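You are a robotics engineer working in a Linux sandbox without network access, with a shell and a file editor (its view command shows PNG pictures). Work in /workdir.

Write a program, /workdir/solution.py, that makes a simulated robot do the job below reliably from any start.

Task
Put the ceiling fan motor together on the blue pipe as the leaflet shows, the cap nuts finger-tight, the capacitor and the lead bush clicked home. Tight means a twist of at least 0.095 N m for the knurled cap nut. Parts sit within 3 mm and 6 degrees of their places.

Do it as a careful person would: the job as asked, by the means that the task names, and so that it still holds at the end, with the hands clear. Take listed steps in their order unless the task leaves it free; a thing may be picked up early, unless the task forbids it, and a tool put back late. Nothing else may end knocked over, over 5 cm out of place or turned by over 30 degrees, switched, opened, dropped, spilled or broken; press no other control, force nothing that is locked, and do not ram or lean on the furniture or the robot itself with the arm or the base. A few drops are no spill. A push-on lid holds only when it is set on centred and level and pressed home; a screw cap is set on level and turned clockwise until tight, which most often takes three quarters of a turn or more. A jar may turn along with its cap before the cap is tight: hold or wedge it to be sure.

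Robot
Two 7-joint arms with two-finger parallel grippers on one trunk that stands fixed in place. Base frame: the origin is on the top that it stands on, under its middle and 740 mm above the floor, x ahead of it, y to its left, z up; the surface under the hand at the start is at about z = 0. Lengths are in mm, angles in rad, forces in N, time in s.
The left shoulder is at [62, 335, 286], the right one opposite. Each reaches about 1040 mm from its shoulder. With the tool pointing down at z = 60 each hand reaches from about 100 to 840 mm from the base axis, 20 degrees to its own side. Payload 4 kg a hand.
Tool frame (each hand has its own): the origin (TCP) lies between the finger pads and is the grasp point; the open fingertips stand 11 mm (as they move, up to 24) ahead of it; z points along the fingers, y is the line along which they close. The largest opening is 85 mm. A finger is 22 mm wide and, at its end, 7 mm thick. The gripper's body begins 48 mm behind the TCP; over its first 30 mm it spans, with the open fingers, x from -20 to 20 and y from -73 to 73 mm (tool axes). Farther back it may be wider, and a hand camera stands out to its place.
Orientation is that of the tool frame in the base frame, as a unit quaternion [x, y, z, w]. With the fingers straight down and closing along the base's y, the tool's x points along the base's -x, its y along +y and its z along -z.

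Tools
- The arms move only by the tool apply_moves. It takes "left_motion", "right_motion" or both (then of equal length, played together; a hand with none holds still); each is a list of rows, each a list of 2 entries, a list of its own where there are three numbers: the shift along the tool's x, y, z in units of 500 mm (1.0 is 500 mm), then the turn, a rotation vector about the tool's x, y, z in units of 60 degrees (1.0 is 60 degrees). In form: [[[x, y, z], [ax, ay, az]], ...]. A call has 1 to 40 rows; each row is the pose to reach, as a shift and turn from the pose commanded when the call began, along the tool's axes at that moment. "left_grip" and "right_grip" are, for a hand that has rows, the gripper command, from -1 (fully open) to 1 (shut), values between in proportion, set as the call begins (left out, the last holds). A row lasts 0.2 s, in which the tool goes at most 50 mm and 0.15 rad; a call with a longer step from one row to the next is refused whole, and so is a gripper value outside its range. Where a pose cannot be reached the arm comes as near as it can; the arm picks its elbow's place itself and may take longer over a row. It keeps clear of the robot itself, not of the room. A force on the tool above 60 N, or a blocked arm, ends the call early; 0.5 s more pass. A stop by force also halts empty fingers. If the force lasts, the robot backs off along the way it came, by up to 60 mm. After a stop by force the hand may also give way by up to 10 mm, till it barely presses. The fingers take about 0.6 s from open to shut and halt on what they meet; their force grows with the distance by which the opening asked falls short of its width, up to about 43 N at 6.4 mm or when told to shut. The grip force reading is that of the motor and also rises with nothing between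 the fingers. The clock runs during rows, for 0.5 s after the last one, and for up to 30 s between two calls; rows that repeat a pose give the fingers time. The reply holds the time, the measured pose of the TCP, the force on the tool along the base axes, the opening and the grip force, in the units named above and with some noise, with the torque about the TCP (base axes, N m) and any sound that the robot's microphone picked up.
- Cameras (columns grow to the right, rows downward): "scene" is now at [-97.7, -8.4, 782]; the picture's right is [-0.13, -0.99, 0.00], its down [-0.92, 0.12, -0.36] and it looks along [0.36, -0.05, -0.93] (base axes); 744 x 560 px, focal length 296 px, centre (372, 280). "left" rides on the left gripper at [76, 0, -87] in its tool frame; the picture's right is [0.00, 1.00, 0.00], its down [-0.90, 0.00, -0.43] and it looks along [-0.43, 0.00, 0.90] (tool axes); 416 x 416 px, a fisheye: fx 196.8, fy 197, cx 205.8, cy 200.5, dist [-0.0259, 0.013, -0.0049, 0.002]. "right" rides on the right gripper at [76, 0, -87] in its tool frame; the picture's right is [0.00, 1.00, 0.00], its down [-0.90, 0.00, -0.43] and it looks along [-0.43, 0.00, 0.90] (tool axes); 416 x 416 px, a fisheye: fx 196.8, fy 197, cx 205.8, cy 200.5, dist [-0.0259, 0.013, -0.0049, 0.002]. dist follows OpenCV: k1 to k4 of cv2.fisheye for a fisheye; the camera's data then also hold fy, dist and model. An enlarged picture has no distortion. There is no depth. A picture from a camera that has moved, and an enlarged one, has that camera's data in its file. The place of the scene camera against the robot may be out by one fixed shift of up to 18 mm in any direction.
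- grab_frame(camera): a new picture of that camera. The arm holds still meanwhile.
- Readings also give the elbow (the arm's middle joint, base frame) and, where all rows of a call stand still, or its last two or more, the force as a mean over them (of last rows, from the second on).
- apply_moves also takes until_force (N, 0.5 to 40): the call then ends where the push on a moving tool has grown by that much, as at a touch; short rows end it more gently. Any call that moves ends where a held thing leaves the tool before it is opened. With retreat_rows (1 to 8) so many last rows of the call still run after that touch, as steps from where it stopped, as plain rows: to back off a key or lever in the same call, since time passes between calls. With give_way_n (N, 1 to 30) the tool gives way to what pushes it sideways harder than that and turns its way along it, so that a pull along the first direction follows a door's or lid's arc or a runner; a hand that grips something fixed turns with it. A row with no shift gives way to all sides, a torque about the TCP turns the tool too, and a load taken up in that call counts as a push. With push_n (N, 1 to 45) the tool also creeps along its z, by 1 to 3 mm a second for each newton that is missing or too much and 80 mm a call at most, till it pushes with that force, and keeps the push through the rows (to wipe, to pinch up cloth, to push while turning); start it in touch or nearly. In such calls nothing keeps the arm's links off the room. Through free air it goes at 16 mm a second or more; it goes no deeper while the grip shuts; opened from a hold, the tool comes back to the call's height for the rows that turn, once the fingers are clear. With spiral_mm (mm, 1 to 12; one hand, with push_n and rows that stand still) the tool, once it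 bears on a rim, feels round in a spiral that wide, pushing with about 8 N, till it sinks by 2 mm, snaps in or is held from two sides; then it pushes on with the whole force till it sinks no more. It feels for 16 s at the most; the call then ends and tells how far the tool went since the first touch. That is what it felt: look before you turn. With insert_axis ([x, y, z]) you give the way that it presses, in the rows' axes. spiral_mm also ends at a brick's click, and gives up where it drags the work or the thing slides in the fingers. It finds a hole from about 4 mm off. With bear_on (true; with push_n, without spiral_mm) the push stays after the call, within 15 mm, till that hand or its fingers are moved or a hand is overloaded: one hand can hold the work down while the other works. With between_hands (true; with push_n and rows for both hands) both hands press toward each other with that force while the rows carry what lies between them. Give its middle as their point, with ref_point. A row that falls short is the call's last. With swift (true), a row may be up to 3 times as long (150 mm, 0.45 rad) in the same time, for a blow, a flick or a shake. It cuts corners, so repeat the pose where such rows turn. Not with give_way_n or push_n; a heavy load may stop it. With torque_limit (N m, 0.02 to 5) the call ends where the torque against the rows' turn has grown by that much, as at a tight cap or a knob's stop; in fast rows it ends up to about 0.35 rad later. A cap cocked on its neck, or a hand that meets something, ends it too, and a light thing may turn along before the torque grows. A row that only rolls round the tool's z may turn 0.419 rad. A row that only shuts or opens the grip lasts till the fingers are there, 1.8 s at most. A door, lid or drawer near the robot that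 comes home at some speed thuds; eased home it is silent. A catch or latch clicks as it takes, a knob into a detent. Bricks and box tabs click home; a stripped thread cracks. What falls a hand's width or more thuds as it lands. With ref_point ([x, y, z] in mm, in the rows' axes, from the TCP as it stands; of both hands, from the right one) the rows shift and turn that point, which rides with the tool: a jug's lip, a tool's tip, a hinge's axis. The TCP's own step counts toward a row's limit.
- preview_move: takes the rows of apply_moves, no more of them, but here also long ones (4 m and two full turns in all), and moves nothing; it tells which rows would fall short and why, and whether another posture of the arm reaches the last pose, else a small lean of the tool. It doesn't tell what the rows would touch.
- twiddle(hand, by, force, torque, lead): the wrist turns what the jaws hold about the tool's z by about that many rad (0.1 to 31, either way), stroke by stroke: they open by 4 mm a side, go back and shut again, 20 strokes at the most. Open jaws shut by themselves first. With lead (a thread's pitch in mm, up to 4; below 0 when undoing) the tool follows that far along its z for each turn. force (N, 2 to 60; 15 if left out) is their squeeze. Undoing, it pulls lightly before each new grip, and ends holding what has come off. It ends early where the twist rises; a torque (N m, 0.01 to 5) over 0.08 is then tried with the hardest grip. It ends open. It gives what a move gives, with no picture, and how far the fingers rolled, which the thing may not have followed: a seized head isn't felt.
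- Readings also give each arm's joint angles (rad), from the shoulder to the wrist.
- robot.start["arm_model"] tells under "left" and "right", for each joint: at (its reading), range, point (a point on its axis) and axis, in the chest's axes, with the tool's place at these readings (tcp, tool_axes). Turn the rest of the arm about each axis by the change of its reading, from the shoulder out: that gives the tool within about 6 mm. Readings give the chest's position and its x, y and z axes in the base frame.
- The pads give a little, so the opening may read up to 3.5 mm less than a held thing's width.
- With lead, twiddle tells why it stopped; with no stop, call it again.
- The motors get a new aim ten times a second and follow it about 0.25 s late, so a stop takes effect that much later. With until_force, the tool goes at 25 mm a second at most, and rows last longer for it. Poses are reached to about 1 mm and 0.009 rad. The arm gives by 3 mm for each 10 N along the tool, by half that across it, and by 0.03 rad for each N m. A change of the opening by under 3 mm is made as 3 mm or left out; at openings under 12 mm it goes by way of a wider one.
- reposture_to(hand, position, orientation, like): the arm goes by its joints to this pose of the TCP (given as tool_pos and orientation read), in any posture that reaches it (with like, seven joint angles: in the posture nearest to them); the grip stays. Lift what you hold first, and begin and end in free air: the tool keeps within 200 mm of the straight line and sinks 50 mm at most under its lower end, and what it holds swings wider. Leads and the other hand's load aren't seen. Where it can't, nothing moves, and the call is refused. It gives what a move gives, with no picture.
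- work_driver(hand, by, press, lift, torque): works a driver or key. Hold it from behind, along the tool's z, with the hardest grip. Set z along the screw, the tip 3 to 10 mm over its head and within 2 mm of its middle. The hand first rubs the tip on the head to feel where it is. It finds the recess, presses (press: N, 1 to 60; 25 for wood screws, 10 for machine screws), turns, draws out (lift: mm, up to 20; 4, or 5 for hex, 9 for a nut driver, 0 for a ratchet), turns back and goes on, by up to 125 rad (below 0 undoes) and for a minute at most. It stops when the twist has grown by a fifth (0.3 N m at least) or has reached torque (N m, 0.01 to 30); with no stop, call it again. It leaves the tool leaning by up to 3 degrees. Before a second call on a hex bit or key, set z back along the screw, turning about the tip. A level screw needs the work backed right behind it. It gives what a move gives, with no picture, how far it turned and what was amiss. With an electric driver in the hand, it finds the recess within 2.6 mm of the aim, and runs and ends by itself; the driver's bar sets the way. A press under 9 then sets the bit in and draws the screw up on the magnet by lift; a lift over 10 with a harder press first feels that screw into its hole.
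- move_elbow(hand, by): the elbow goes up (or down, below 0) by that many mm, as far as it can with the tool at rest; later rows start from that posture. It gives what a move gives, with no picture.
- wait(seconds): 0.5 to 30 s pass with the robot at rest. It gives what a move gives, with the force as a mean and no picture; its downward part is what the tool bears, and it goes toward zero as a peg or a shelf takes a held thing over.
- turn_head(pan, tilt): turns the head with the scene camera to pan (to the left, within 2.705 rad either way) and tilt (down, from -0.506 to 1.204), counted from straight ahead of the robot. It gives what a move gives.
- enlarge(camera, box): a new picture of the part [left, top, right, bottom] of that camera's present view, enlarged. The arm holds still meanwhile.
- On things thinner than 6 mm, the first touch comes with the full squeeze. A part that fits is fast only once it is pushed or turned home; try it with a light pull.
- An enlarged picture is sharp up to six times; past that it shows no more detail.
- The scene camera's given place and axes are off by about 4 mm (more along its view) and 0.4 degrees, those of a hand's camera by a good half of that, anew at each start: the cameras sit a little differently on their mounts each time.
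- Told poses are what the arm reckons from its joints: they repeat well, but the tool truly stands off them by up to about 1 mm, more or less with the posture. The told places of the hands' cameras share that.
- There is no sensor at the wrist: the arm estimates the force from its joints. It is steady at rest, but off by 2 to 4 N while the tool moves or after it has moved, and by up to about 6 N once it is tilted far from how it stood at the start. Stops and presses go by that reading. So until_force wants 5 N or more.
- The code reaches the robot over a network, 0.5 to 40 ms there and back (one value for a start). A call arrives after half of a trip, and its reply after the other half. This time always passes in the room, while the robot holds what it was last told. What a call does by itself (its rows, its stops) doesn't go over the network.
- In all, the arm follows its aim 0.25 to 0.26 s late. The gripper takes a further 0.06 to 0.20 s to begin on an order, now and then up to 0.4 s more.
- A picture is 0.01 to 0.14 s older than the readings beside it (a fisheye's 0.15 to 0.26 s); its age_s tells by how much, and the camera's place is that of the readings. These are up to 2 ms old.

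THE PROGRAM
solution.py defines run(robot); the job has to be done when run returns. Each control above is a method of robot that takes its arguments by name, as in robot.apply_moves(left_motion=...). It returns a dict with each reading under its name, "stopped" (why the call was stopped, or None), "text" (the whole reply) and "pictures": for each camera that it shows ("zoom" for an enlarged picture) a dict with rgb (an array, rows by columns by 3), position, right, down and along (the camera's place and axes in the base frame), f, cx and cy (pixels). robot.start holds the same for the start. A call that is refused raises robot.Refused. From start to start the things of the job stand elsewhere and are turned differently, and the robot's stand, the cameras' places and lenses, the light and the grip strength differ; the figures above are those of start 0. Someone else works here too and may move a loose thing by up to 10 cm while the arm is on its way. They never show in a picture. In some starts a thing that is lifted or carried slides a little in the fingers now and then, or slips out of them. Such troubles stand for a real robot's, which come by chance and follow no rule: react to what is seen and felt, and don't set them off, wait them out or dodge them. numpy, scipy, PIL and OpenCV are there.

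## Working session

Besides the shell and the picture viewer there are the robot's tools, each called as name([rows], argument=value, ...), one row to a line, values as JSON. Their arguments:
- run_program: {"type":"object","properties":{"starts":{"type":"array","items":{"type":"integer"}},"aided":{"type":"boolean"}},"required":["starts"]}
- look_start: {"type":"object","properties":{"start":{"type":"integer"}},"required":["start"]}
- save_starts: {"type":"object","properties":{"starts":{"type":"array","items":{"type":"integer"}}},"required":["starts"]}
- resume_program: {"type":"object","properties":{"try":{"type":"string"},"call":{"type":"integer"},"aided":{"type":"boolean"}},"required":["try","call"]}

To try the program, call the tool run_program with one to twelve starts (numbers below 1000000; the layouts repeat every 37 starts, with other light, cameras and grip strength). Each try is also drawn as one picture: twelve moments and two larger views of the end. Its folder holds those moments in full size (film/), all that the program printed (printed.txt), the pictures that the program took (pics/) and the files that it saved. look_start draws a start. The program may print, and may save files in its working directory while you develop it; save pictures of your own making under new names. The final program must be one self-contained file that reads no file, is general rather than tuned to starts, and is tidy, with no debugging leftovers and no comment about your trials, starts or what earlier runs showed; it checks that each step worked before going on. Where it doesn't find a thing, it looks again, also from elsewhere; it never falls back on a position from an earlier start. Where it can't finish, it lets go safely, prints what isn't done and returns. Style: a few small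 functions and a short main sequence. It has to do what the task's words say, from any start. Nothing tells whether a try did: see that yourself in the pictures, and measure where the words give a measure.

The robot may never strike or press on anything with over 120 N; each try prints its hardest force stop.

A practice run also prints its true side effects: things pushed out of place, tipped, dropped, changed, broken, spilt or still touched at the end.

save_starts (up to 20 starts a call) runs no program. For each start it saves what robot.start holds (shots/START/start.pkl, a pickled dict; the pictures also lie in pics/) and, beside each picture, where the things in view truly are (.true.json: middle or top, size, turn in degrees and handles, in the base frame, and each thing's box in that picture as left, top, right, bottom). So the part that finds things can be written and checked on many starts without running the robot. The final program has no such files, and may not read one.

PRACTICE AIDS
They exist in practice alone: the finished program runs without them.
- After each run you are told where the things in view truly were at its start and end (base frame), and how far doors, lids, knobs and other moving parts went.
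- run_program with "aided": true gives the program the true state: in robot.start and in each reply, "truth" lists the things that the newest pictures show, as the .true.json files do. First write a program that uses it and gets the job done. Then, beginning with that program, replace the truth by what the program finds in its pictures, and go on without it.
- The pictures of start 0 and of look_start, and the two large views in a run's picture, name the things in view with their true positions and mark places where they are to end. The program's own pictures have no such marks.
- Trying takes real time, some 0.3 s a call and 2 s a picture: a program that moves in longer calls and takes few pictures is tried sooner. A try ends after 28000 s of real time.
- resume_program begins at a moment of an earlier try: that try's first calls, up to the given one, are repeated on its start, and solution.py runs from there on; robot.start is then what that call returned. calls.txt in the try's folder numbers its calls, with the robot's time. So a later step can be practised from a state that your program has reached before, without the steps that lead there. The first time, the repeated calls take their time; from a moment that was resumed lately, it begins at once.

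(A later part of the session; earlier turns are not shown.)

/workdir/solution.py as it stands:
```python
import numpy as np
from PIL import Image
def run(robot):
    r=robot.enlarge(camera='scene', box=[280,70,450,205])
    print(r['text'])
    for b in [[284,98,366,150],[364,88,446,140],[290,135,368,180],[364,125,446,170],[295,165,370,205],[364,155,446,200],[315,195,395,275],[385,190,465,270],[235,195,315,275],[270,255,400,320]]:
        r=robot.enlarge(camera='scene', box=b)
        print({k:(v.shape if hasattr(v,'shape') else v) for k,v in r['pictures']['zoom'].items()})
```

View /tmp/m0.png

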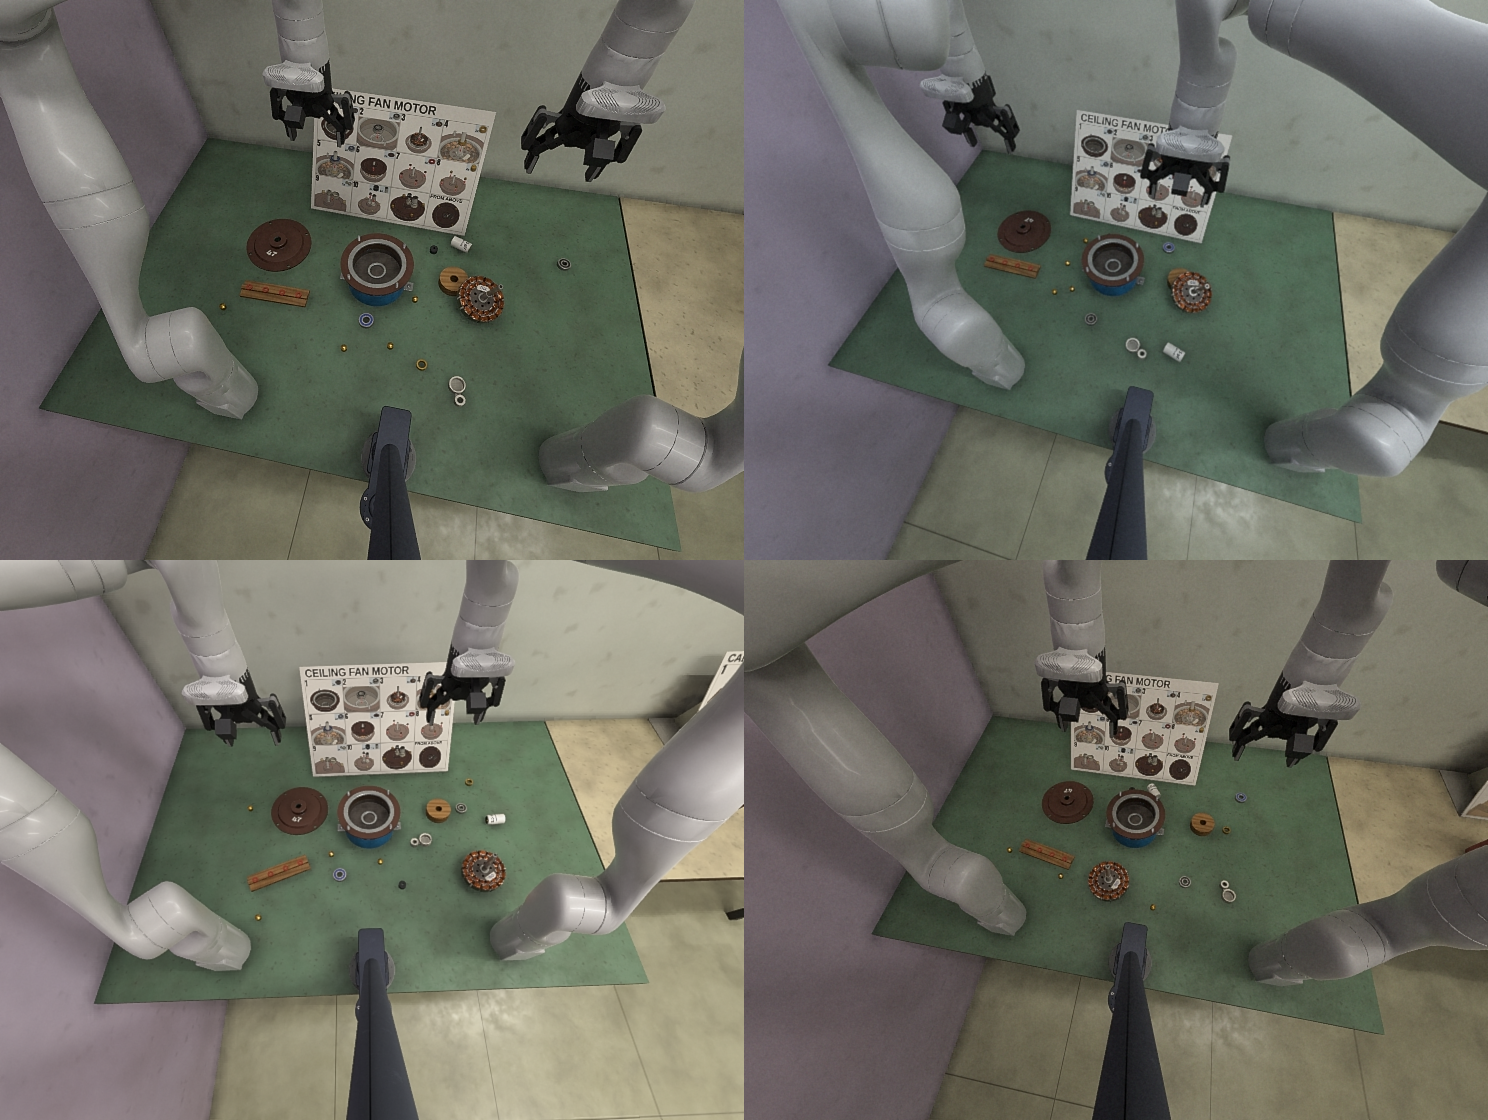

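View /tmp/m1.png

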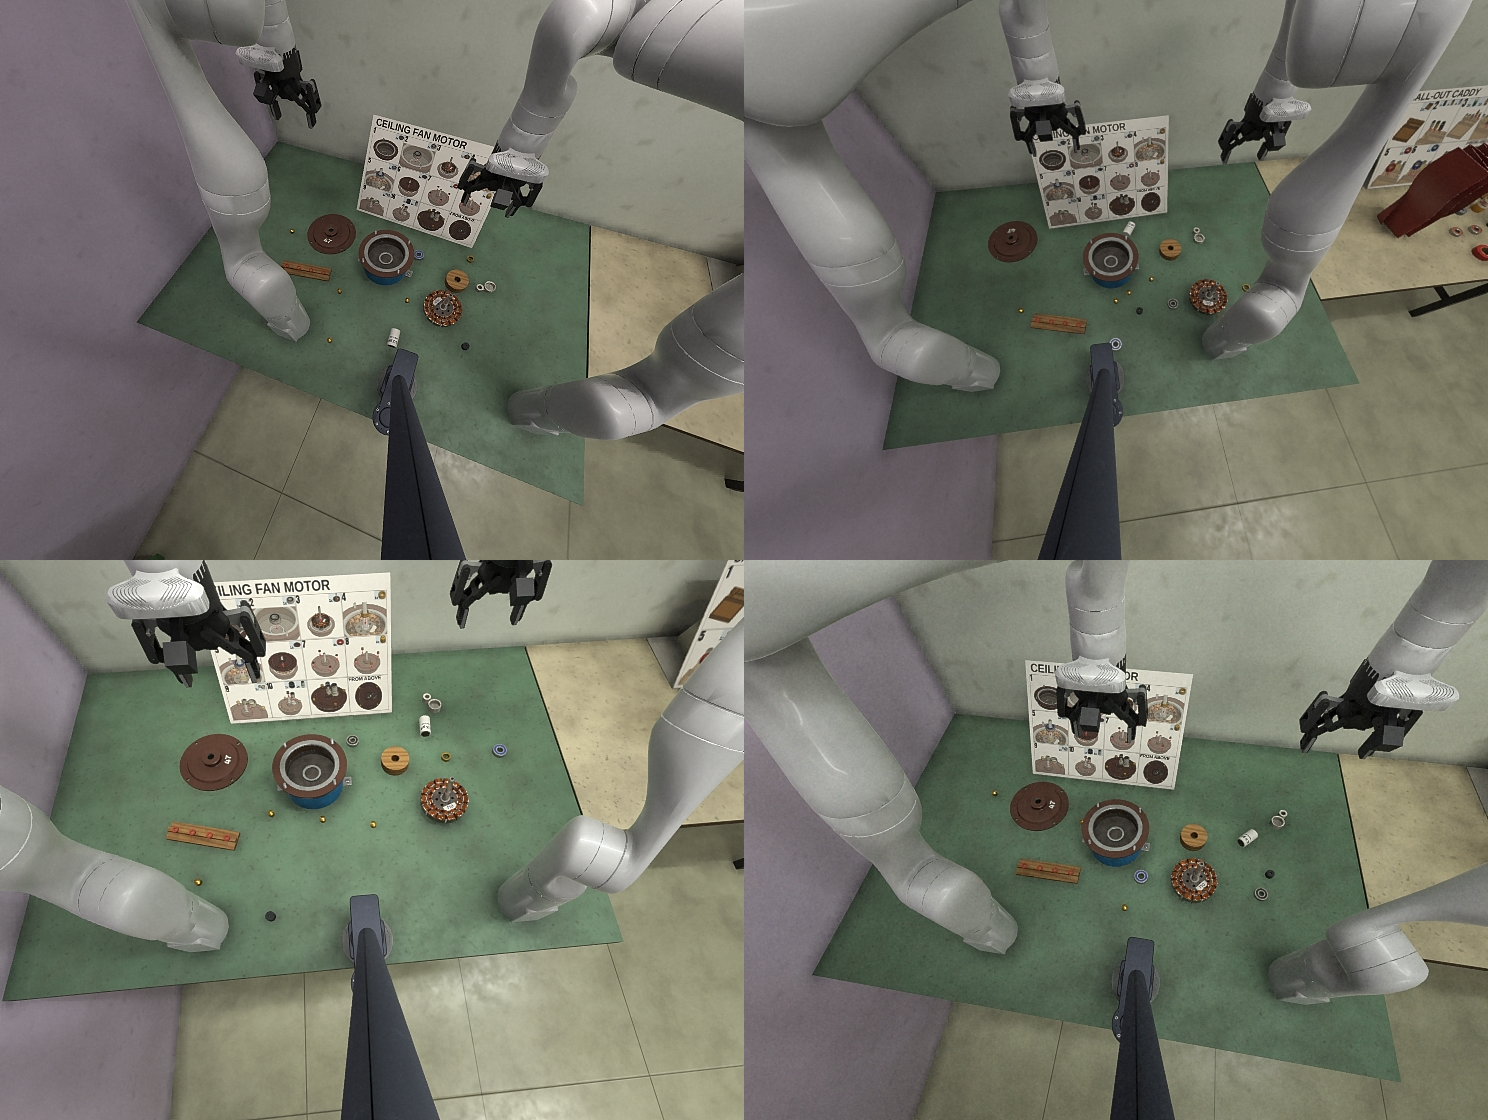

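```bash
cd /workdir; python3 - <<'E'
from PIL import Image
im=Image.new('RGB',(1488,1120))
for i,s in enumerate([16,13,12,9]):
    im.paste(Image.open(f'/workdir/shots/{s}/pics/000_scene.png'),((i%2)*744,(i//2)*560))
im.save(f'/tmp/m0.png')
import json
seen={}
for s in range(20):
  for c in ['scene','left','right']:
    for t in json.load(open(f'shots/{s}/pics/000_{c}.true.json'))['things']:
        k=(t['name'],tuple(t['size']))
        if k not in seen: seen[k]=1; print(s,t)
E
```

```text
0 {'name': 'black-sealed bearing', 'centre': [115.0, -56.0, 5.0], 'size': [32.0, 32.0, 10.0], 'yaw': -91.0, 'tilt': 0, 'foot_top_z': [0.0, 10.0], 'box': [376, 301, 387, 313]}
0 {'name': 'rewound fan stator', 'centre': [302.0, -177.0, 62.0], 'size': [110.0, 110.0, 118.0], 'yaw': -136.0, 'tilt': 19, 'foot_top_z': [-19.0, 142.0], 'box': [395, 216, 433, 254]}
0 {'name': 'brass spacer', 'centre': [323.0, -408.0, 5.0], 'size': [22.0, 22.0, 9.0], 'yaw': 39.0, 'tilt': 0, 'foot_top_z': [0.0, 9.0], 'box': [482, 223, 491, 231]}
0 {'name': 'blue-sealed bearing', 'centre': [323.0, -303.0, 6.0], 'size': [35.0, 35.0, 11.0], 'yaw': 82.0, 'tilt': 0, 'foot_top_z': [0.0, 11.0], 'box': [446, 225, 459, 237]}
0 {'name': 'brown top cover', 'centre': [396.0, 238.0, 12.0], 'size': [166.0, 166.0, 24.0], 'yaw': -87.0, 'tilt': 0, 'foot_top_z': [0.0, 24.0], 'box': [245, 208, 300, 256]}
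0 {'name': 'red fibre washer', 'centre': [189.0, 195.0, 17.0], 'size': [14.0, 14.0, 3.0], 'yaw': -111.0, 'tilt': 0, 'foot_top_z': [15.0, 18.0]}
0 {'name': 'capacitor clip', 'centre': [221.0, -53.0, 8.0], 'size': [59.0, 32.0, 16.0], 'yaw': 3.0, 'tilt': 0, 'foot_top_z': [0.0, 16.0], 'box': [369, 261, 381, 282]}
0 {'name': 'knurled cap nut', 'centre': [148.0, 417.0, 8.0], 'size': [14.0, 14.0, 15.0], 'yaw': -70.0, 'tilt': 0, 'foot_top_z': [0.0, 15.0]}
0 {'name': 'white running capacitor', 'centre': [439.0, -162.0, 14.0], 'size': [27.0, 27.0, 48.0], 'yaw': 95.0, 'tilt': 90, 'foot_top_z': [0.0, 27.0], 'box': [395, 194, 406, 211]}
0 {'name': 'black lead bush', 'centre': [445.0, -212.0, 7.0], 'size': [20.0, 20.0, 14.0], 'yaw': -7.0, 'tilt': 0, 'foot_top_z': [0.0, 14.0], 'box': [412, 197, 419, 205]}
0 {'name': 'motor leaflet', 'centre': [581.0, -81.0, 133.0], 'size': [420.0, 193.0, 265.0], 'yaw': -89.0, 'tilt': 0, 'foot_top_z': [0.0, 265.0], 'box': [282, 74, 446, 203]}
2 {'name': 'studded rotor housing', 'centre': [385.0, 145.0, 68.0], 'size': [166.0, 166.0, 60.0], 'yaw': -90.0, 'tilt': 0, 'foot_top_z': [38.0, 98.0], 'box': [337, 234, 400, 287]}
2 {'name': 'washer rest', 'centre': [338.0, 436.0, 8.0], 'size': [160.0, 44.0, 15.0], 'yaw': -90.0, 'tilt': 0, 'foot_top_z': [0.0, 15.0], 'box': [240, 254, 297, 279]}
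4 {'name': 'stator rest', 'centre': [425.0, -155.0, 13.0], 'size': [68.0, 68.0, 25.0], 'yaw': -90.0, 'tilt': 0, 'foot_top_z': [0.0, 25.0], 'box': [446, 253, 471, 276]}
```

View /tmp/m0.png

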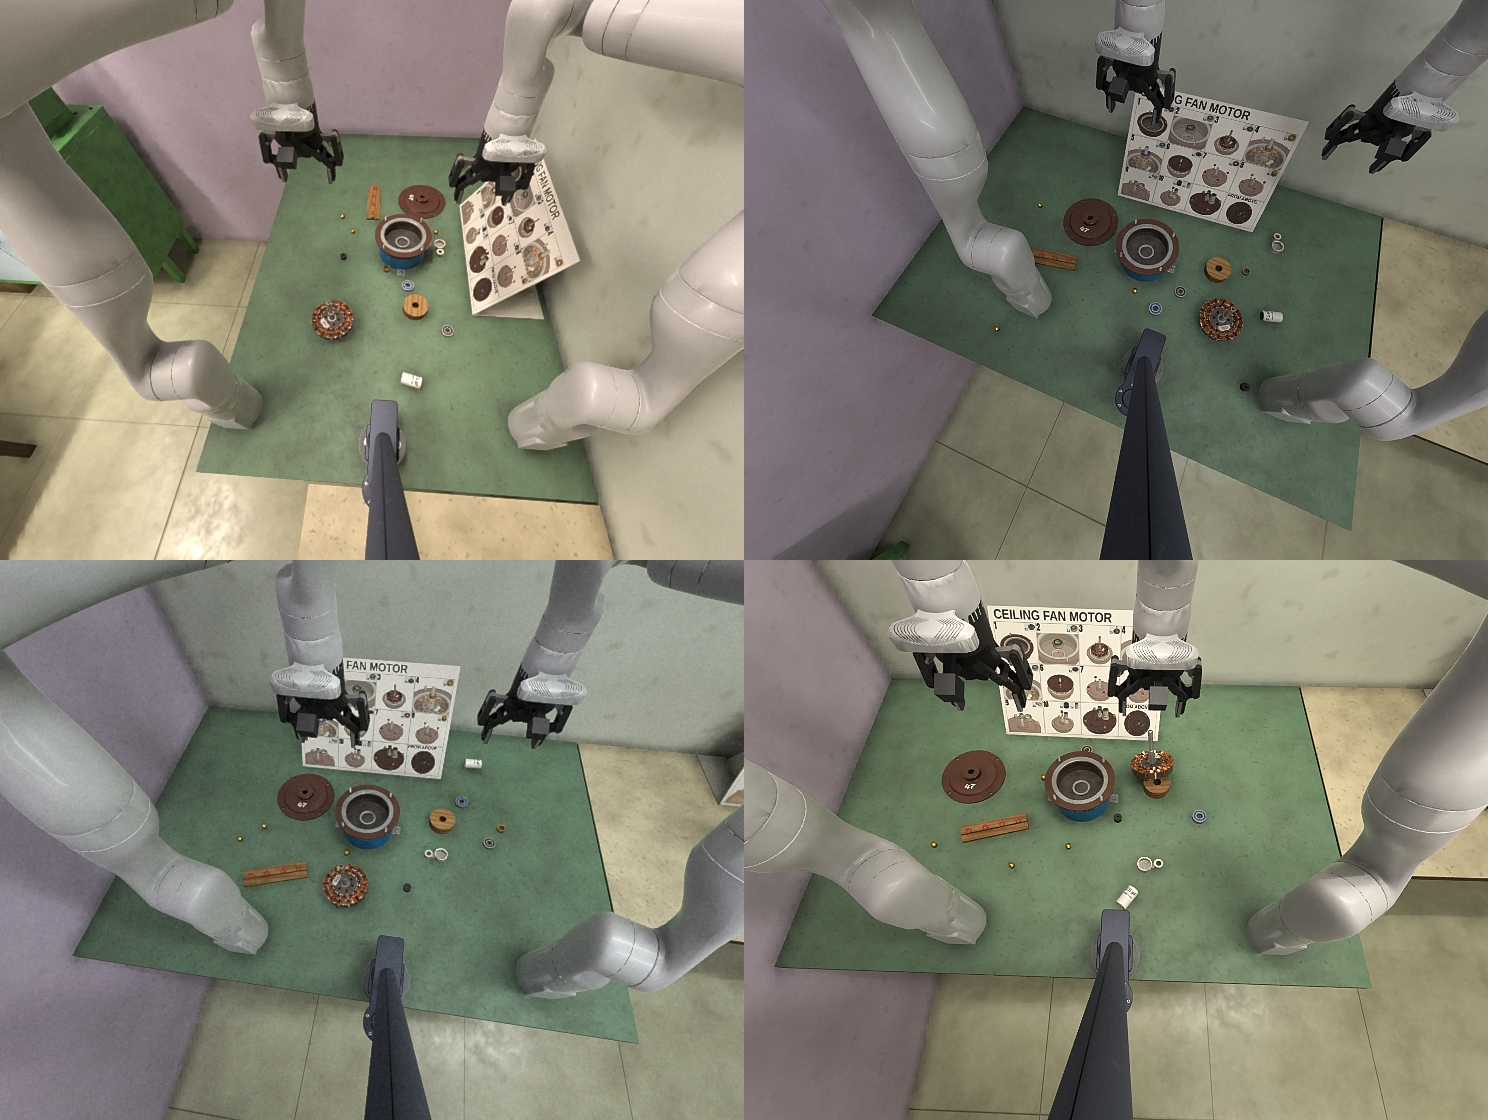

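```bash
mkdir -p /workdir/dev; cd /workdir; cat > dev/base0.py <<'E'
import numpy as np, cv2
from scipy.spatial.transform import Rotation as Rot

def down(yaw=0.0):
    return Rot.from_rotvec([0,0,yaw]).as_matrix() @ np.diag([-1.,1.,-1.])

def project(cam, P):
    d=np.asarray(P,float)-cam['position']
    x,y,z=d@cam['right'],d@cam['down'],d@cam['along']
    if cam.get('model')=='fisheye':
        r=np.hypot(x,y); t=np.arctan2(r,z); k=cam['dist']
        s=t*(1+k[0]*t**2+k[1]*t**4+k[2]*t**6+k[3]*t**8)/np.maximum(r,1e-9)
        return np.stack([cam['cx']+cam['f']*x*s,cam['cy']+cam['fy']*y*s],-1)
    return np.stack([cam['cx']+cam['f']*x/z,cam['cy']+cam.get('fy',cam['f'])*y/z],-1)

class Bot:
    def __init__(s,robot):
        s.robot=robot; s.r=dict(robot.start); s.cams=dict(robot.start['pictures'])
    def call(s,name,**k):
        r=getattr(s.robot,name)(**k)
        s.r.update(r); s.cams.update(r.get('pictures') or {})
        return r
    def pose(s,h):
        return np.array(s.r[h+'_tool_pos']),Rot.from_quat(s.r[h+'_orientation']).as_matrix()
    def move(s,h,p,R=None,grip=None,step=40,hold=0,**k):
        p0,R0=s.pose(h)
        if R is None: R=R0
        d=R0.T@(np.array(p,float)-p0); w=Rot.from_matrix(R0.T@R).as_rotvec()
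        n=max(1,int(np.ceil(max(np.linalg.norm(d)/step,np.linalg.norm(w)/0.14))))
        rows=[[list(d*min(1,i/n)/500),list(w*min(1,i/n)/(np.pi/3))] for i in range(1,n+1+hold)]
        k[h+'_motion']=rows
        if grip is not None: k[h+'_grip']=grip
        return s.call('apply_moves',**k)
    def zoom(s,c,P,half):
        cam=s.call('grab_frame',camera=c)['pictures'][c]
        u,v=project(cam,P)
        return s.call('enlarge',camera=c,box=[float(u-half),float(v-half),float(u+half),float(v+half)])
E
cat dev/base0.py - > solution.py <<'E'

def run(robot):
    b=Bot(robot)
    r=b.call('wait',seconds=3); print(r['text']); print(r.keys()); print(r.get('truth'))
    r=b.move('left',[400,300,350]); print(r['text']); print(r.keys(), r['pictures'].keys())
    R=Rot.from_rotvec([0,-0.5,0]).as_matrix()@down()
    r=b.move('right',[430,-80,250],R); print(r['text'])
    r=b.call('grab_frame',camera='right'); print(r['text']); print(r.keys())
    # leaflet panels
    for row,(x,z) in enumerate([(600,185),(557,115),(515,42)]):
        for y in (75,-28,-132,-236):
            r=b.zoom('right',[x,y,z],50)
    print(r['text']); print({k:(v.shape if k=='rgb' else v) for k,v in r['pictures']['zoom'].items()})
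    r=b.call('grab_frame',camera='scene')
E
```

```text
(no output)
```

run_program(starts=[0], aided=true)

```text
start 0: the program ran to its end; ended at 8 s after 29 calls; force stops 0; side effects: none; picture: runs/003_start0/film.png
truly, at the start (base frame, mm): black-sealed bearing middle [115.0, -56.0, 5.0], turned -91.0 degrees; rewound fan stator middle [302.0, -177.0, 62.0], turned -136.0 degrees; brass spacer middle [323.0, -408.0, 5.0], turned 39.0 degrees; blue-sealed bearing middle [323.0, -303.0, 6.0], turned 82.0 degrees; brown top cover middle [396.0, 238.0, 12.0], turned -87.0 degrees; red fibre washer middle [189.0, 195.0, 17.0], turned -111.0 degrees; red fibre washer middle [175.0, 157.0, 17.0], turned -111.0 degrees; red fibre washer middle [161.0, 120.0, 17.0], turned -111.0 degrees; red fibre washer middle [146.0, 83.0, 17.0], turned -111.0 degrees; capacitor clip middle [221.0, -53.0, 8.0], turned 3.0 degrees; knurled cap nut middle [148.0, 417.0, 8.0], turned -70.0 degrees; knurled cap nut middle [207.0, 24.0, 8.0], turned 130.0 degrees; knurled cap nut middle [210.0, -107.0, 8.0], turned 166.0 degrees; white running capacitor middle [439.0, -162.0, 14.0], turned 95.0 degrees; black lead bush middle [445.0, -212.0, 7.0], turned -7.0 degrees; motor leaflet middle [581.0, -81.0, 133.0], turned -89.0 degrees
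truly, at the end (base frame, mm): black-sealed bearing middle [115.0, -56.0, 5.0], turned -91.0 degrees; rewound fan stator middle [302.0, -177.0, 62.0], turned -136.0 degrees; brass spacer middle [323.0, -408.0, 5.0], turned 39.0 degrees; blue-sealed bearing middle [323.0, -303.0, 6.0], turned 82.0 degrees; brown top cover middle [396.0, 238.0, 12.0], turned -87.0 degrees; red fibre washer middle [189.0, 195.0, 17.0], turned -111.0 degrees; red fibre washer middle [175.0, 157.0, 17.0], turned -111.0 degrees; red fibre washer middle [161.0, 120.0, 17.0], turned -111.0 degrees; red fibre washer middle [146.0, 83.0, 17.0], turned -111.0 degrees; capacitor clip middle [221.0, -53.0, 8.0], turned 3.0 degrees; knurled cap nut middle [148.0, 417.0, 8.0], turned -70.0 degrees; knurled cap nut middle [207.0, 24.0, 8.0], turned 130.0 degrees; knurled cap nut middle [210.0, -107.0, 8.0], turned 166.0 degrees; white running capacitor middle [439.0, -162.0, 14.0], turned 95.0 degrees; black lead bush middle [445.0, -212.0, 7.0], turned -7.0 degrees; motor leaflet middle [581.0, -81.0, 133.0], turned -89.0 degrees
_z': [0.0, 265.0]}]
time: 5.6
left_tool_pos: [399.4, 300.3, 350.3]
left_orientation: [-0.001, 1.0, -0.001, 0.0]
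left_ft_force: [-0.6, -0.8, -0.1]
left_ft_torque: [0.18, -0.1, 0.14]
left_finger_gap: 85.2
left_gripper_force: 0.0
left_joint angles: [-0.248, 0.086, -0.361, 1.635, 0.03, 1.424, 3.023]
left_elbow: [91.0, 343.9, 704.9]
right_tool_pos: [312.2, -210.4, 397.4]
right_orientation: [0.0, 1.0, 0.0, 0.0]
right_ft_force: [0.0, -0.1, 0.1]
right_ft_torque: [0.01, 0.0, 0.02]
right_finger_gap: 85.2
right_gripper_force: 0.1
right_joint angles: [1.457, -0.173, 0.845, 1.67, 0.129, 1.587, 2.524]
right_elbow: [60.1, -398.0, 700.9]
left joints allow a turn about the tool's z of: [0.0, -6.109]
chest position: [-0.0, -0.1, 285.9]
chest axes: [[1.0, 0.0001, 0.0], [-0.0001, 1.0, 0.0], [0.0, 0.0, 1.0]]
head pan, tilt: [-0.134, 1.201]
dict_keys(['stopped', 'text', 'time', 'left_tool_pos', 'left_orientation', 'left_ft_force', 'left_ft_torque', 'left_finger_gap', 'left_gripper_force', 'left_joint angles', 'left_elbow', 'right_tool_pos', 'right_orientation', 'right_ft_force', 'right_ft_torque', 'right_finger_gap', 'right_gripper_force', 'right_joint angles', 'right_elbow', "left joints allow a turn about the tool's z of", 'chest position', 'chest axes', 'head pan, tilt', 'truth', 'pictures']) dict_keys([])
time: 7.3
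left_tool_pos: [399.8, 299.9, 350.3]
left_orientation: [-0.001, 1.0, 0.0, 0.0]
left_ft_force: [-0.4, -0.6, -0.3]
left_ft_torque: [0.17, -0.06, 0.14]
left_finger_gap: 85.2
left_gripper_force: 0.0
left_joint angles: [-0.244, 0.087, -0.363, 1.634, 0.031, 1.426, 3.019]
left_elbow: [92.1, 344.0, 705.1]
right_tool_pos: [429.9, -79.9, 249.1]
right_orientation: [-0.001, 0.97, -0.001, 0.244]
right_ft_force: [-0.2, 0.3, -0.1]
right_ft_torque: [-0.05, -0.2, 0.2]
right_finger_gap: 85.2
right_gripper_force: 0.1
right_joint angles: [1.499, 0.213, 0.787, 2.009, 0.307, 0.634, 2.175]
right_elbow: [74.0, -236.9, 696.0]
right joints allow a turn about the tool's z of: [6.283, -1.047]
chest position: [-0.0, -0.1, 285.9]
chest axes: [[1.0, 0.0, 0.0], [0.0, 1.0, 0.0], [0.0, 0.0, 1.0]]
head pan, tilt: [-0.134, 1.201]
taken
dict_keys(['stopped', 'text', 'taken', 'truth', 'pictures'])
2.64 times; it has an f, cx and cy of its own
{'position': array([321.2, -80.1, 289.9]), 'right': array([-0.0017,  1.    ,  0.0022]), 'down': array([ 5.896e-01, -7.000e-04,  8.077e-01]), 'along': array([ 0.8077,  0.0027, -0.5896]), 'f': 519.5, 'cx': 527.6, 'cy': 394.6, 'age_s': 0.182, 'rgb': (416, 416, 3)}
```

```bash
cd /workdir; ls runs/003_start0/pics | grep png | tr '\n' ' '; cat > dev/mont.py <<'E'
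import sys
from PIL import Image, ImageDraw
out=sys.argv[1]; cols=int(sys.argv[2]); size=int(sys.argv[3]); fs=sys.argv[4:]
ims=[Image.open(f).convert('RGB') for f in fs]
w=size; h=int(size*max(i.height/i.width for i in ims))
M=Image.new('RGB',(w*cols,h*((len(ims)+cols-1)//cols)))
for k,(i,f) in enumerate(zip(ims,fs)):
    j=i.resize((w,int(w*i.height/i.width)),Image.LANCZOS); ImageDraw.Draw(j).text((2,2),f.split('/')[-1][:-4],fill=(255,255,0))
    M.paste(j,((k%cols)*w,(k//cols)*h))
M.save(out)
E
python3 dev/mont.py /tmp/m0.png 4 416 runs/003_start0/pics/*zoom.png; head -30 runs/003_start0/printed.txt | cut -c1-3000
```

```text
000_left.png 000_right.png 000_scene.png 005_right.png 006_right.png 007_zoom.png 008_right.png 009_zoom.png 010_right.png 011_zoom.png 012_right.png 013_zoom.png 014_right.png 015_zoom.png 016_right.png 017_zoom.png 018_right.png 019_zoom.png 020_right.png 021_zoom.png 022_right.png 023_zoom.png 024_right.png 025_zoom.png 026_right.png 027_zoom.png 028_right.png 029_zoom.png 030_scene.png time: 3.5
left_tool_pos: [538.9, 70.8, 343.3]
left_orientation: [-0.001, 1.0, 0.0, 0.0]
left_ft_force: [-0.3, 0.3, -0.1]
left_mean force: [-0.36, 0.37, -0.1]
left_ft_torque: [-0.06, -0.07, -0.01]
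left_finger_gap: 85.2
left_gripper_force: 0.1
left_joint angles: [0.314, 0.613, -0.401, 0.93, 0.227, 1.635, 2.508]
left_elbow: [290.0, 261.0, 630.9]
right_tool_pos: [312.1, -210.5, 397.3]
right_orientation: [0.0, 1.0, 0.0, 0.0]
right_ft_force: [0.0, -0.1, 0.0]
right_mean force: [0.03, -0.07, 0.03]
right_ft_torque: [0.0, 0.0, 0.01]
right_finger_gap: 85.2
right_gripper_force: 0.0
right_joint angles: [1.457, -0.173, 0.845, 1.67, 0.129, 1.587, 2.522]
right_elbow: [60.1, -398.0, 700.9]
chest position: [-0.0, -0.1, 285.9]
chest axes: [[1.0, 0.0, 0.0], [0.0, 1.0, 0.0], [0.0, 0.0, 1.0]]
head pan, tilt: [-0.134, 1.201]
dict_keys(['stopped', 'text', 'time', 'left_tool_pos', 'left_orientation', 'left_ft_force', 'left_mean force', 'left_ft_torque', 'left_finger_gap', 'left_gripper_force', 'left_joint angles', 'left_elbow', 'right_tool_pos', 'right_orientation', 'right_ft_force', 'right_mean force', 'right_ft_torque', 'right_finger_gap', 'right_gripper_force', 'right_joint angles', 'right_elbow', 'chest position', 'chest axes', 'head pan, tilt', 'truth', 'pictures'])
[{'name': 'black-sealed bearing', 'centre': [115.0, -56.0, 5.0], 'size': [32.0, 32.0, 10.0], 'yaw': -91.0, 'tilt': 0, 'foot_top_z': [0.0, 10.0]}, {'name': 'rewound fan stator', 'centre': [302.0, -177.0, 62.0], 'size': [110.0, 110.0, 118.0], 'yaw': -136.0, 'tilt': 19, 'foot_top_z': [-19.0, 142.0]}, {'name': 'brass spacer', 'centre': [323.0, -408.0, 5.0], 'size': [22.0, 22.0, 9.0], 'yaw': 39.0, 'tilt': 0, 'foot_top_z': [0.0, 9.0]}, {'name': 'blue-sealed bearing', 'centre': [323.0, -303.0, 6.0], 'size': [35.0, 35.0, 11.0], 'yaw': 82.0, 'tilt': 0, 'foot_top_z': [0.0, 11.0]}, {'name': 'brown top cover', 'centre': [396.0, 238.0, 12.0], 'size': [166.0, 166.0, 24.0], 'yaw': -87.0, 'tilt': 0, 'foot_top_z': [0.0, 24.0]}, {'name':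 'red fibre washer', 'centre': [189.0, 195.0, 17.0], 'size': [14.0, 14.0, 3.0], 'yaw': -111.0, 'tilt': 0, 'foot_top_z': [15.0, 18.0]}, {'name': 'red fibre washer', 'centre': [175.0, 157.0, 17.0], 'size': [14.0, 14.0, 3.0], 'yaw': -111.0, 'tilt': 0, 'foot_top_z': [15.0, 18.0]}, {'name': 'red fibre washer', 'centre': [161.0, 120.0, 17.0], 'size': [14.0, 14.0, 3.0], 'yaw': -111.0, 'tilt': 0, 'foot_top_z': [15.0, 18.0]}, {'name': 'red fibre washer', 'centre': [146.0, 83.0, 17.0], 'size': [14.0, 14.0, 3.0], 'yaw': -111.0, 'tilt': 0, 'foot_top_z': [15.0, 18.0]}, {'name': 'capacitor clip', 'centre': [221.0, -53.0, 8.0], 'size': [59.0, 32.0, 16.0], 'yaw': 3.0, 'tilt': 0, 'foot_top_z': [0.0, 16.0]}, {'name': 'knurled cap nut', 'centre': [148.0, 417.0, 8.0], 'size': [14.0, 14.0, 15.0], 'yaw': -70.0, 'tilt': 0, 'foot_top_z': [0.0, 15.0]}, {'name': 'knurled cap nut', 'centre': [207.0, 24.0, 8.0], 'size': [14.0, 14.0, 15.0], 'yaw': 130.0, 'tilt': 0, 'foot_top_z': [0.0, 15.0]}, {'name': 'knurled cap nut', 'centre': [210.0, -107.0, 8.0], 'size': [14.0, 14.0, 15.0], 'yaw': 166.0, 'tilt': 0, 'foot_top_z': [0.0, 15.0]}, {'name': 'white running capacitor', 'centre': [439.0, -162.0, 14.0], 'size': [27.0, 27.0, 48.0], 'yaw': 95.0, 'tilt': 90, 'foot_top_z': [0.0, 27.0]}, {'name': 'black lead bush', 'centre': [445.0, -212.0, 7.0], 'size': [20.0, 20.0, 14.0], 'yaw': -7.0, 'tilt': 0, 'foot_top_z': [0.0, 14.0]}, {'name': 'motor leaflet', 'centre': [581.0, -81.0, 133.0], 'size': [420.0, 193.0, 265.0], 'yaw': -89.0, 'tilt': 0, 'foot_top_z': [0.0, 265.0]}]
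time: 5.6
left_tool_pos: [399.4, 300.3, 350.3]
left_orientation: [-0.001, 1.0, -0.001, 0.0]
left_ft_force: [-0.6, -0.8, -0.1]
left_ft_torque: [0.18, -0.1, 0.14]
left_finger_gap: 85.2
```

View /tmp/m0.png

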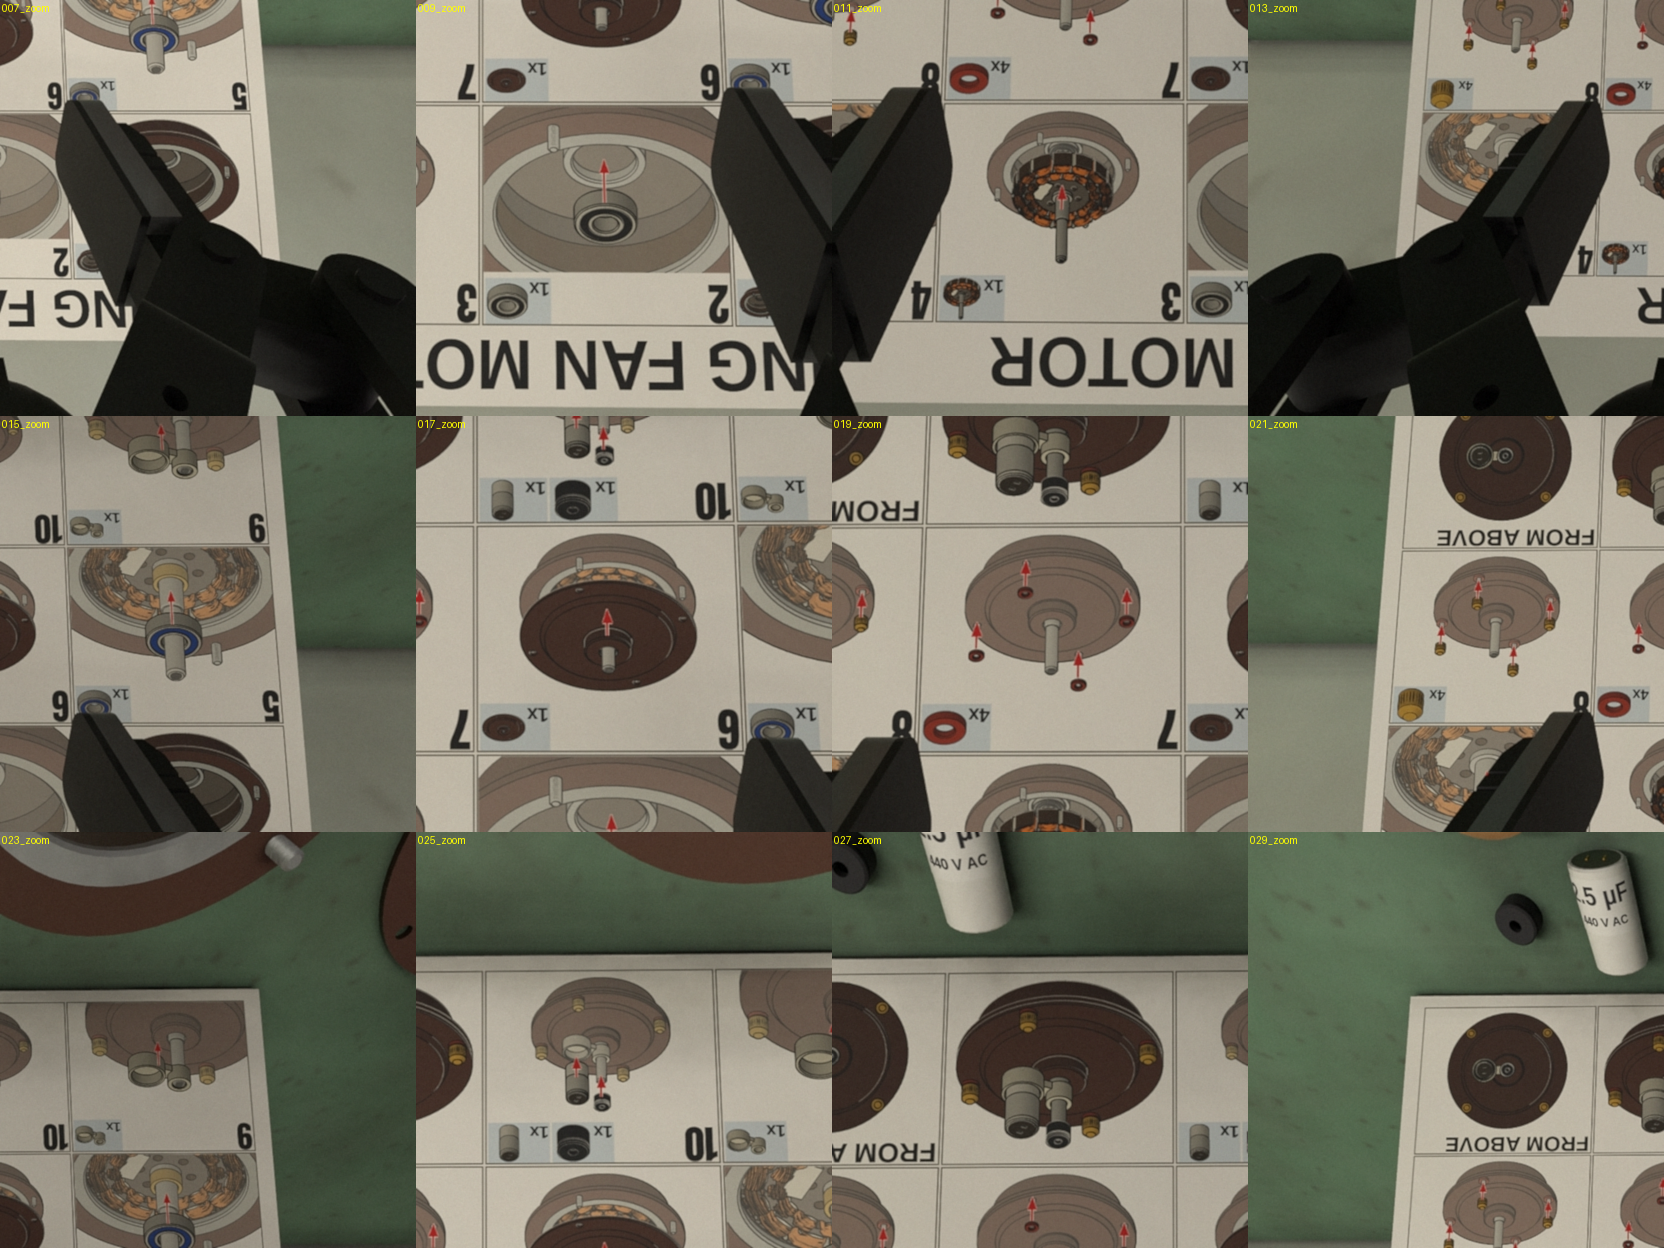

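```bash
cd /workdir; cat dev/base0.py - > solution.py <<'E'

def view(b,h,P,dist,pitch,yaw,mm):
    # camera looks at P from dist, its axis pitched from the vertical
    R=Rot.from_rotvec([0,0,yaw]).as_matrix()@Rot.from_rotvec([0,-(pitch-0.443),0]).as_matrix()@down()
    cam=np.array(P)-R@np.array([-0.43,0,0.903])*dist
    p=cam-R@np.array([76,0,-87.])
    r=b.move(h,p,R)
    if r['stopped']: print(r['stopped'])
    half=197*mm/dist
    b.call('enlarge',camera=h,box=[205.8-half,200.5-half,205.8+half,200.5+half])

def run(robot):
    b=Bot(robot)
    r=b.move('left',[400,300,350])
    b.move('right',[330,-200,280])
    for P in ([515,75,42],[515,-28,42],[515,-132,42],[515,-236,42],[600,-132,185],[600,-236,185]):
        view(b,'right',P,260,0.9,0,55)
    b.move('right',[330,-200,300],down())
    view(b,'right',[290,-182,100],230,0.2,0,60)
    view(b,'right',[300,-177,62],260,0.9,np.pi/2,80)
    b.move('right',[330,-200,300],down())
    view(b,'right',[221,-53,8],200,0.3,0,36)
    view(b,'right',[445,-212,7],220,0.3,0,36)
    view(b,'right',[439,-162,14],220,0.5,0,36)
    view(b,'right',[323,-408,5],200,0.3,0,34)
    view(b,'right',[323,-303,5],220,0.3,0,36)
    view(b,'right',[210,-107,8],220,0.5,0,36)
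    view(b,'left',[396,238,12],220,0.3,0,95)
    view(b,'left',[396,238,12],260,0.8,0,95)
    view(b,'left',[168,140,15],200,0.3,0,85)
    view(b,'left',[189,195,15],190,0.5,-0.37,33)
    b.move('left',[330,100,300],down())
    view(b,'left',[335,-5,80],220,0.2,0,95)
E
```

```text
(no output)
```

run_program(starts=[0], aided=true)

```text
start 0: the program ran to its end; ended at 45 s after 43 calls; force stops 0; side effects: none; picture: runs/004_start0/film.png
truly, at the start (base frame, mm): black-sealed bearing middle [115.0, -56.0, 5.0], turned -91.0 degrees; rewound fan stator middle [302.0, -177.0, 62.0], turned -136.0 degrees; brass spacer middle [323.0, -408.0, 5.0], turned 39.0 degrees; blue-sealed bearing middle [323.0, -303.0, 6.0], turned 82.0 degrees; brown top cover middle [396.0, 238.0, 12.0], turned -87.0 degrees; red fibre washer middle [189.0, 195.0, 17.0], turned -111.0 degrees; red fibre washer middle [175.0, 157.0, 17.0], turned -111.0 degrees; red fibre washer middle [161.0, 120.0, 17.0], turned -111.0 degrees; red fibre washer middle [146.0, 83.0, 17.0], turned -111.0 degrees; capacitor clip middle [221.0, -53.0, 8.0], turned 3.0 degrees; knurled cap nut middle [148.0, 417.0, 8.0], turned -70.0 degrees; knurled cap nut middle [207.0, 24.0, 8.0], turned 130.0 degrees; knurled cap nut middle [210.0, -107.0, 8.0], turned 166.0 degrees; white running capacitor middle [439.0, -162.0, 14.0], turned 95.0 degrees; black lead bush middle [445.0, -212.0, 7.0], turned -7.0 degrees; motor leaflet middle [581.0, -81.0, 133.0], turned -89.0 degrees
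truly, at the end (base frame, mm): black-sealed bearing middle [115.0, -56.0, 5.0], turned -91.0 degrees; rewound fan stator middle [302.0, -177.0, 62.0], turned -136.0 degrees; brass spacer middle [323.0, -408.0, 5.0], turned 39.0 degrees; blue-sealed bearing middle [323.0, -303.0, 6.0], turned 82.0 degrees; brown top cover middle [396.0, 238.0, 12.0], turned -87.0 degrees; red fibre washer middle [189.0, 195.0, 17.0], turned -111.0 degrees; red fibre washer middle [175.0, 157.0, 17.0], turned -111.0 degrees; red fibre washer middle [161.0, 120.0, 17.0], turned -111.0 degrees; red fibre washer middle [146.0, 83.0, 17.0], turned -111.0 degrees; capacitor clip middle [221.0, -53.0, 8.0], turned 3.0 degrees; knurled cap nut middle [148.0, 417.0, 8.0], turned -70.0 degrees; knurled cap nut middle [207.0, 24.0, 8.0], turned 130.0 degrees; knurled cap nut middle [210.0, -107.0, 8.0], turned 166.0 degrees; white running capacitor middle [439.0, -162.0, 14.0], turned 95.0 degrees; black lead bush middle [445.0, -212.0, 7.0], turned -7.0 degrees; studded rotor housing middle [335.0, -5.0, 68.0], turned -90.0 degrees
```

```bash
cd /workdir; python3 - <<'E'
from PIL import Image
import glob
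fs=sorted(glob.glob('runs/004_start0/pics/*zoom.png'))
M=Image.new('RGB',(1500,1000))
for k,f in enumerate(fs[:6]): M.paste(Image.open(f).rotate(180).resize((500,500),Image.LANCZOS),((k%3)*500,(k//3)*500))
M.save('/tmp/m0.png')
E
python3 dev/mont.py /tmp/m1.png 4 416 $(ls runs/004_start0/pics/*zoom.png | tail -n +7)
```

```text
(no output)
```

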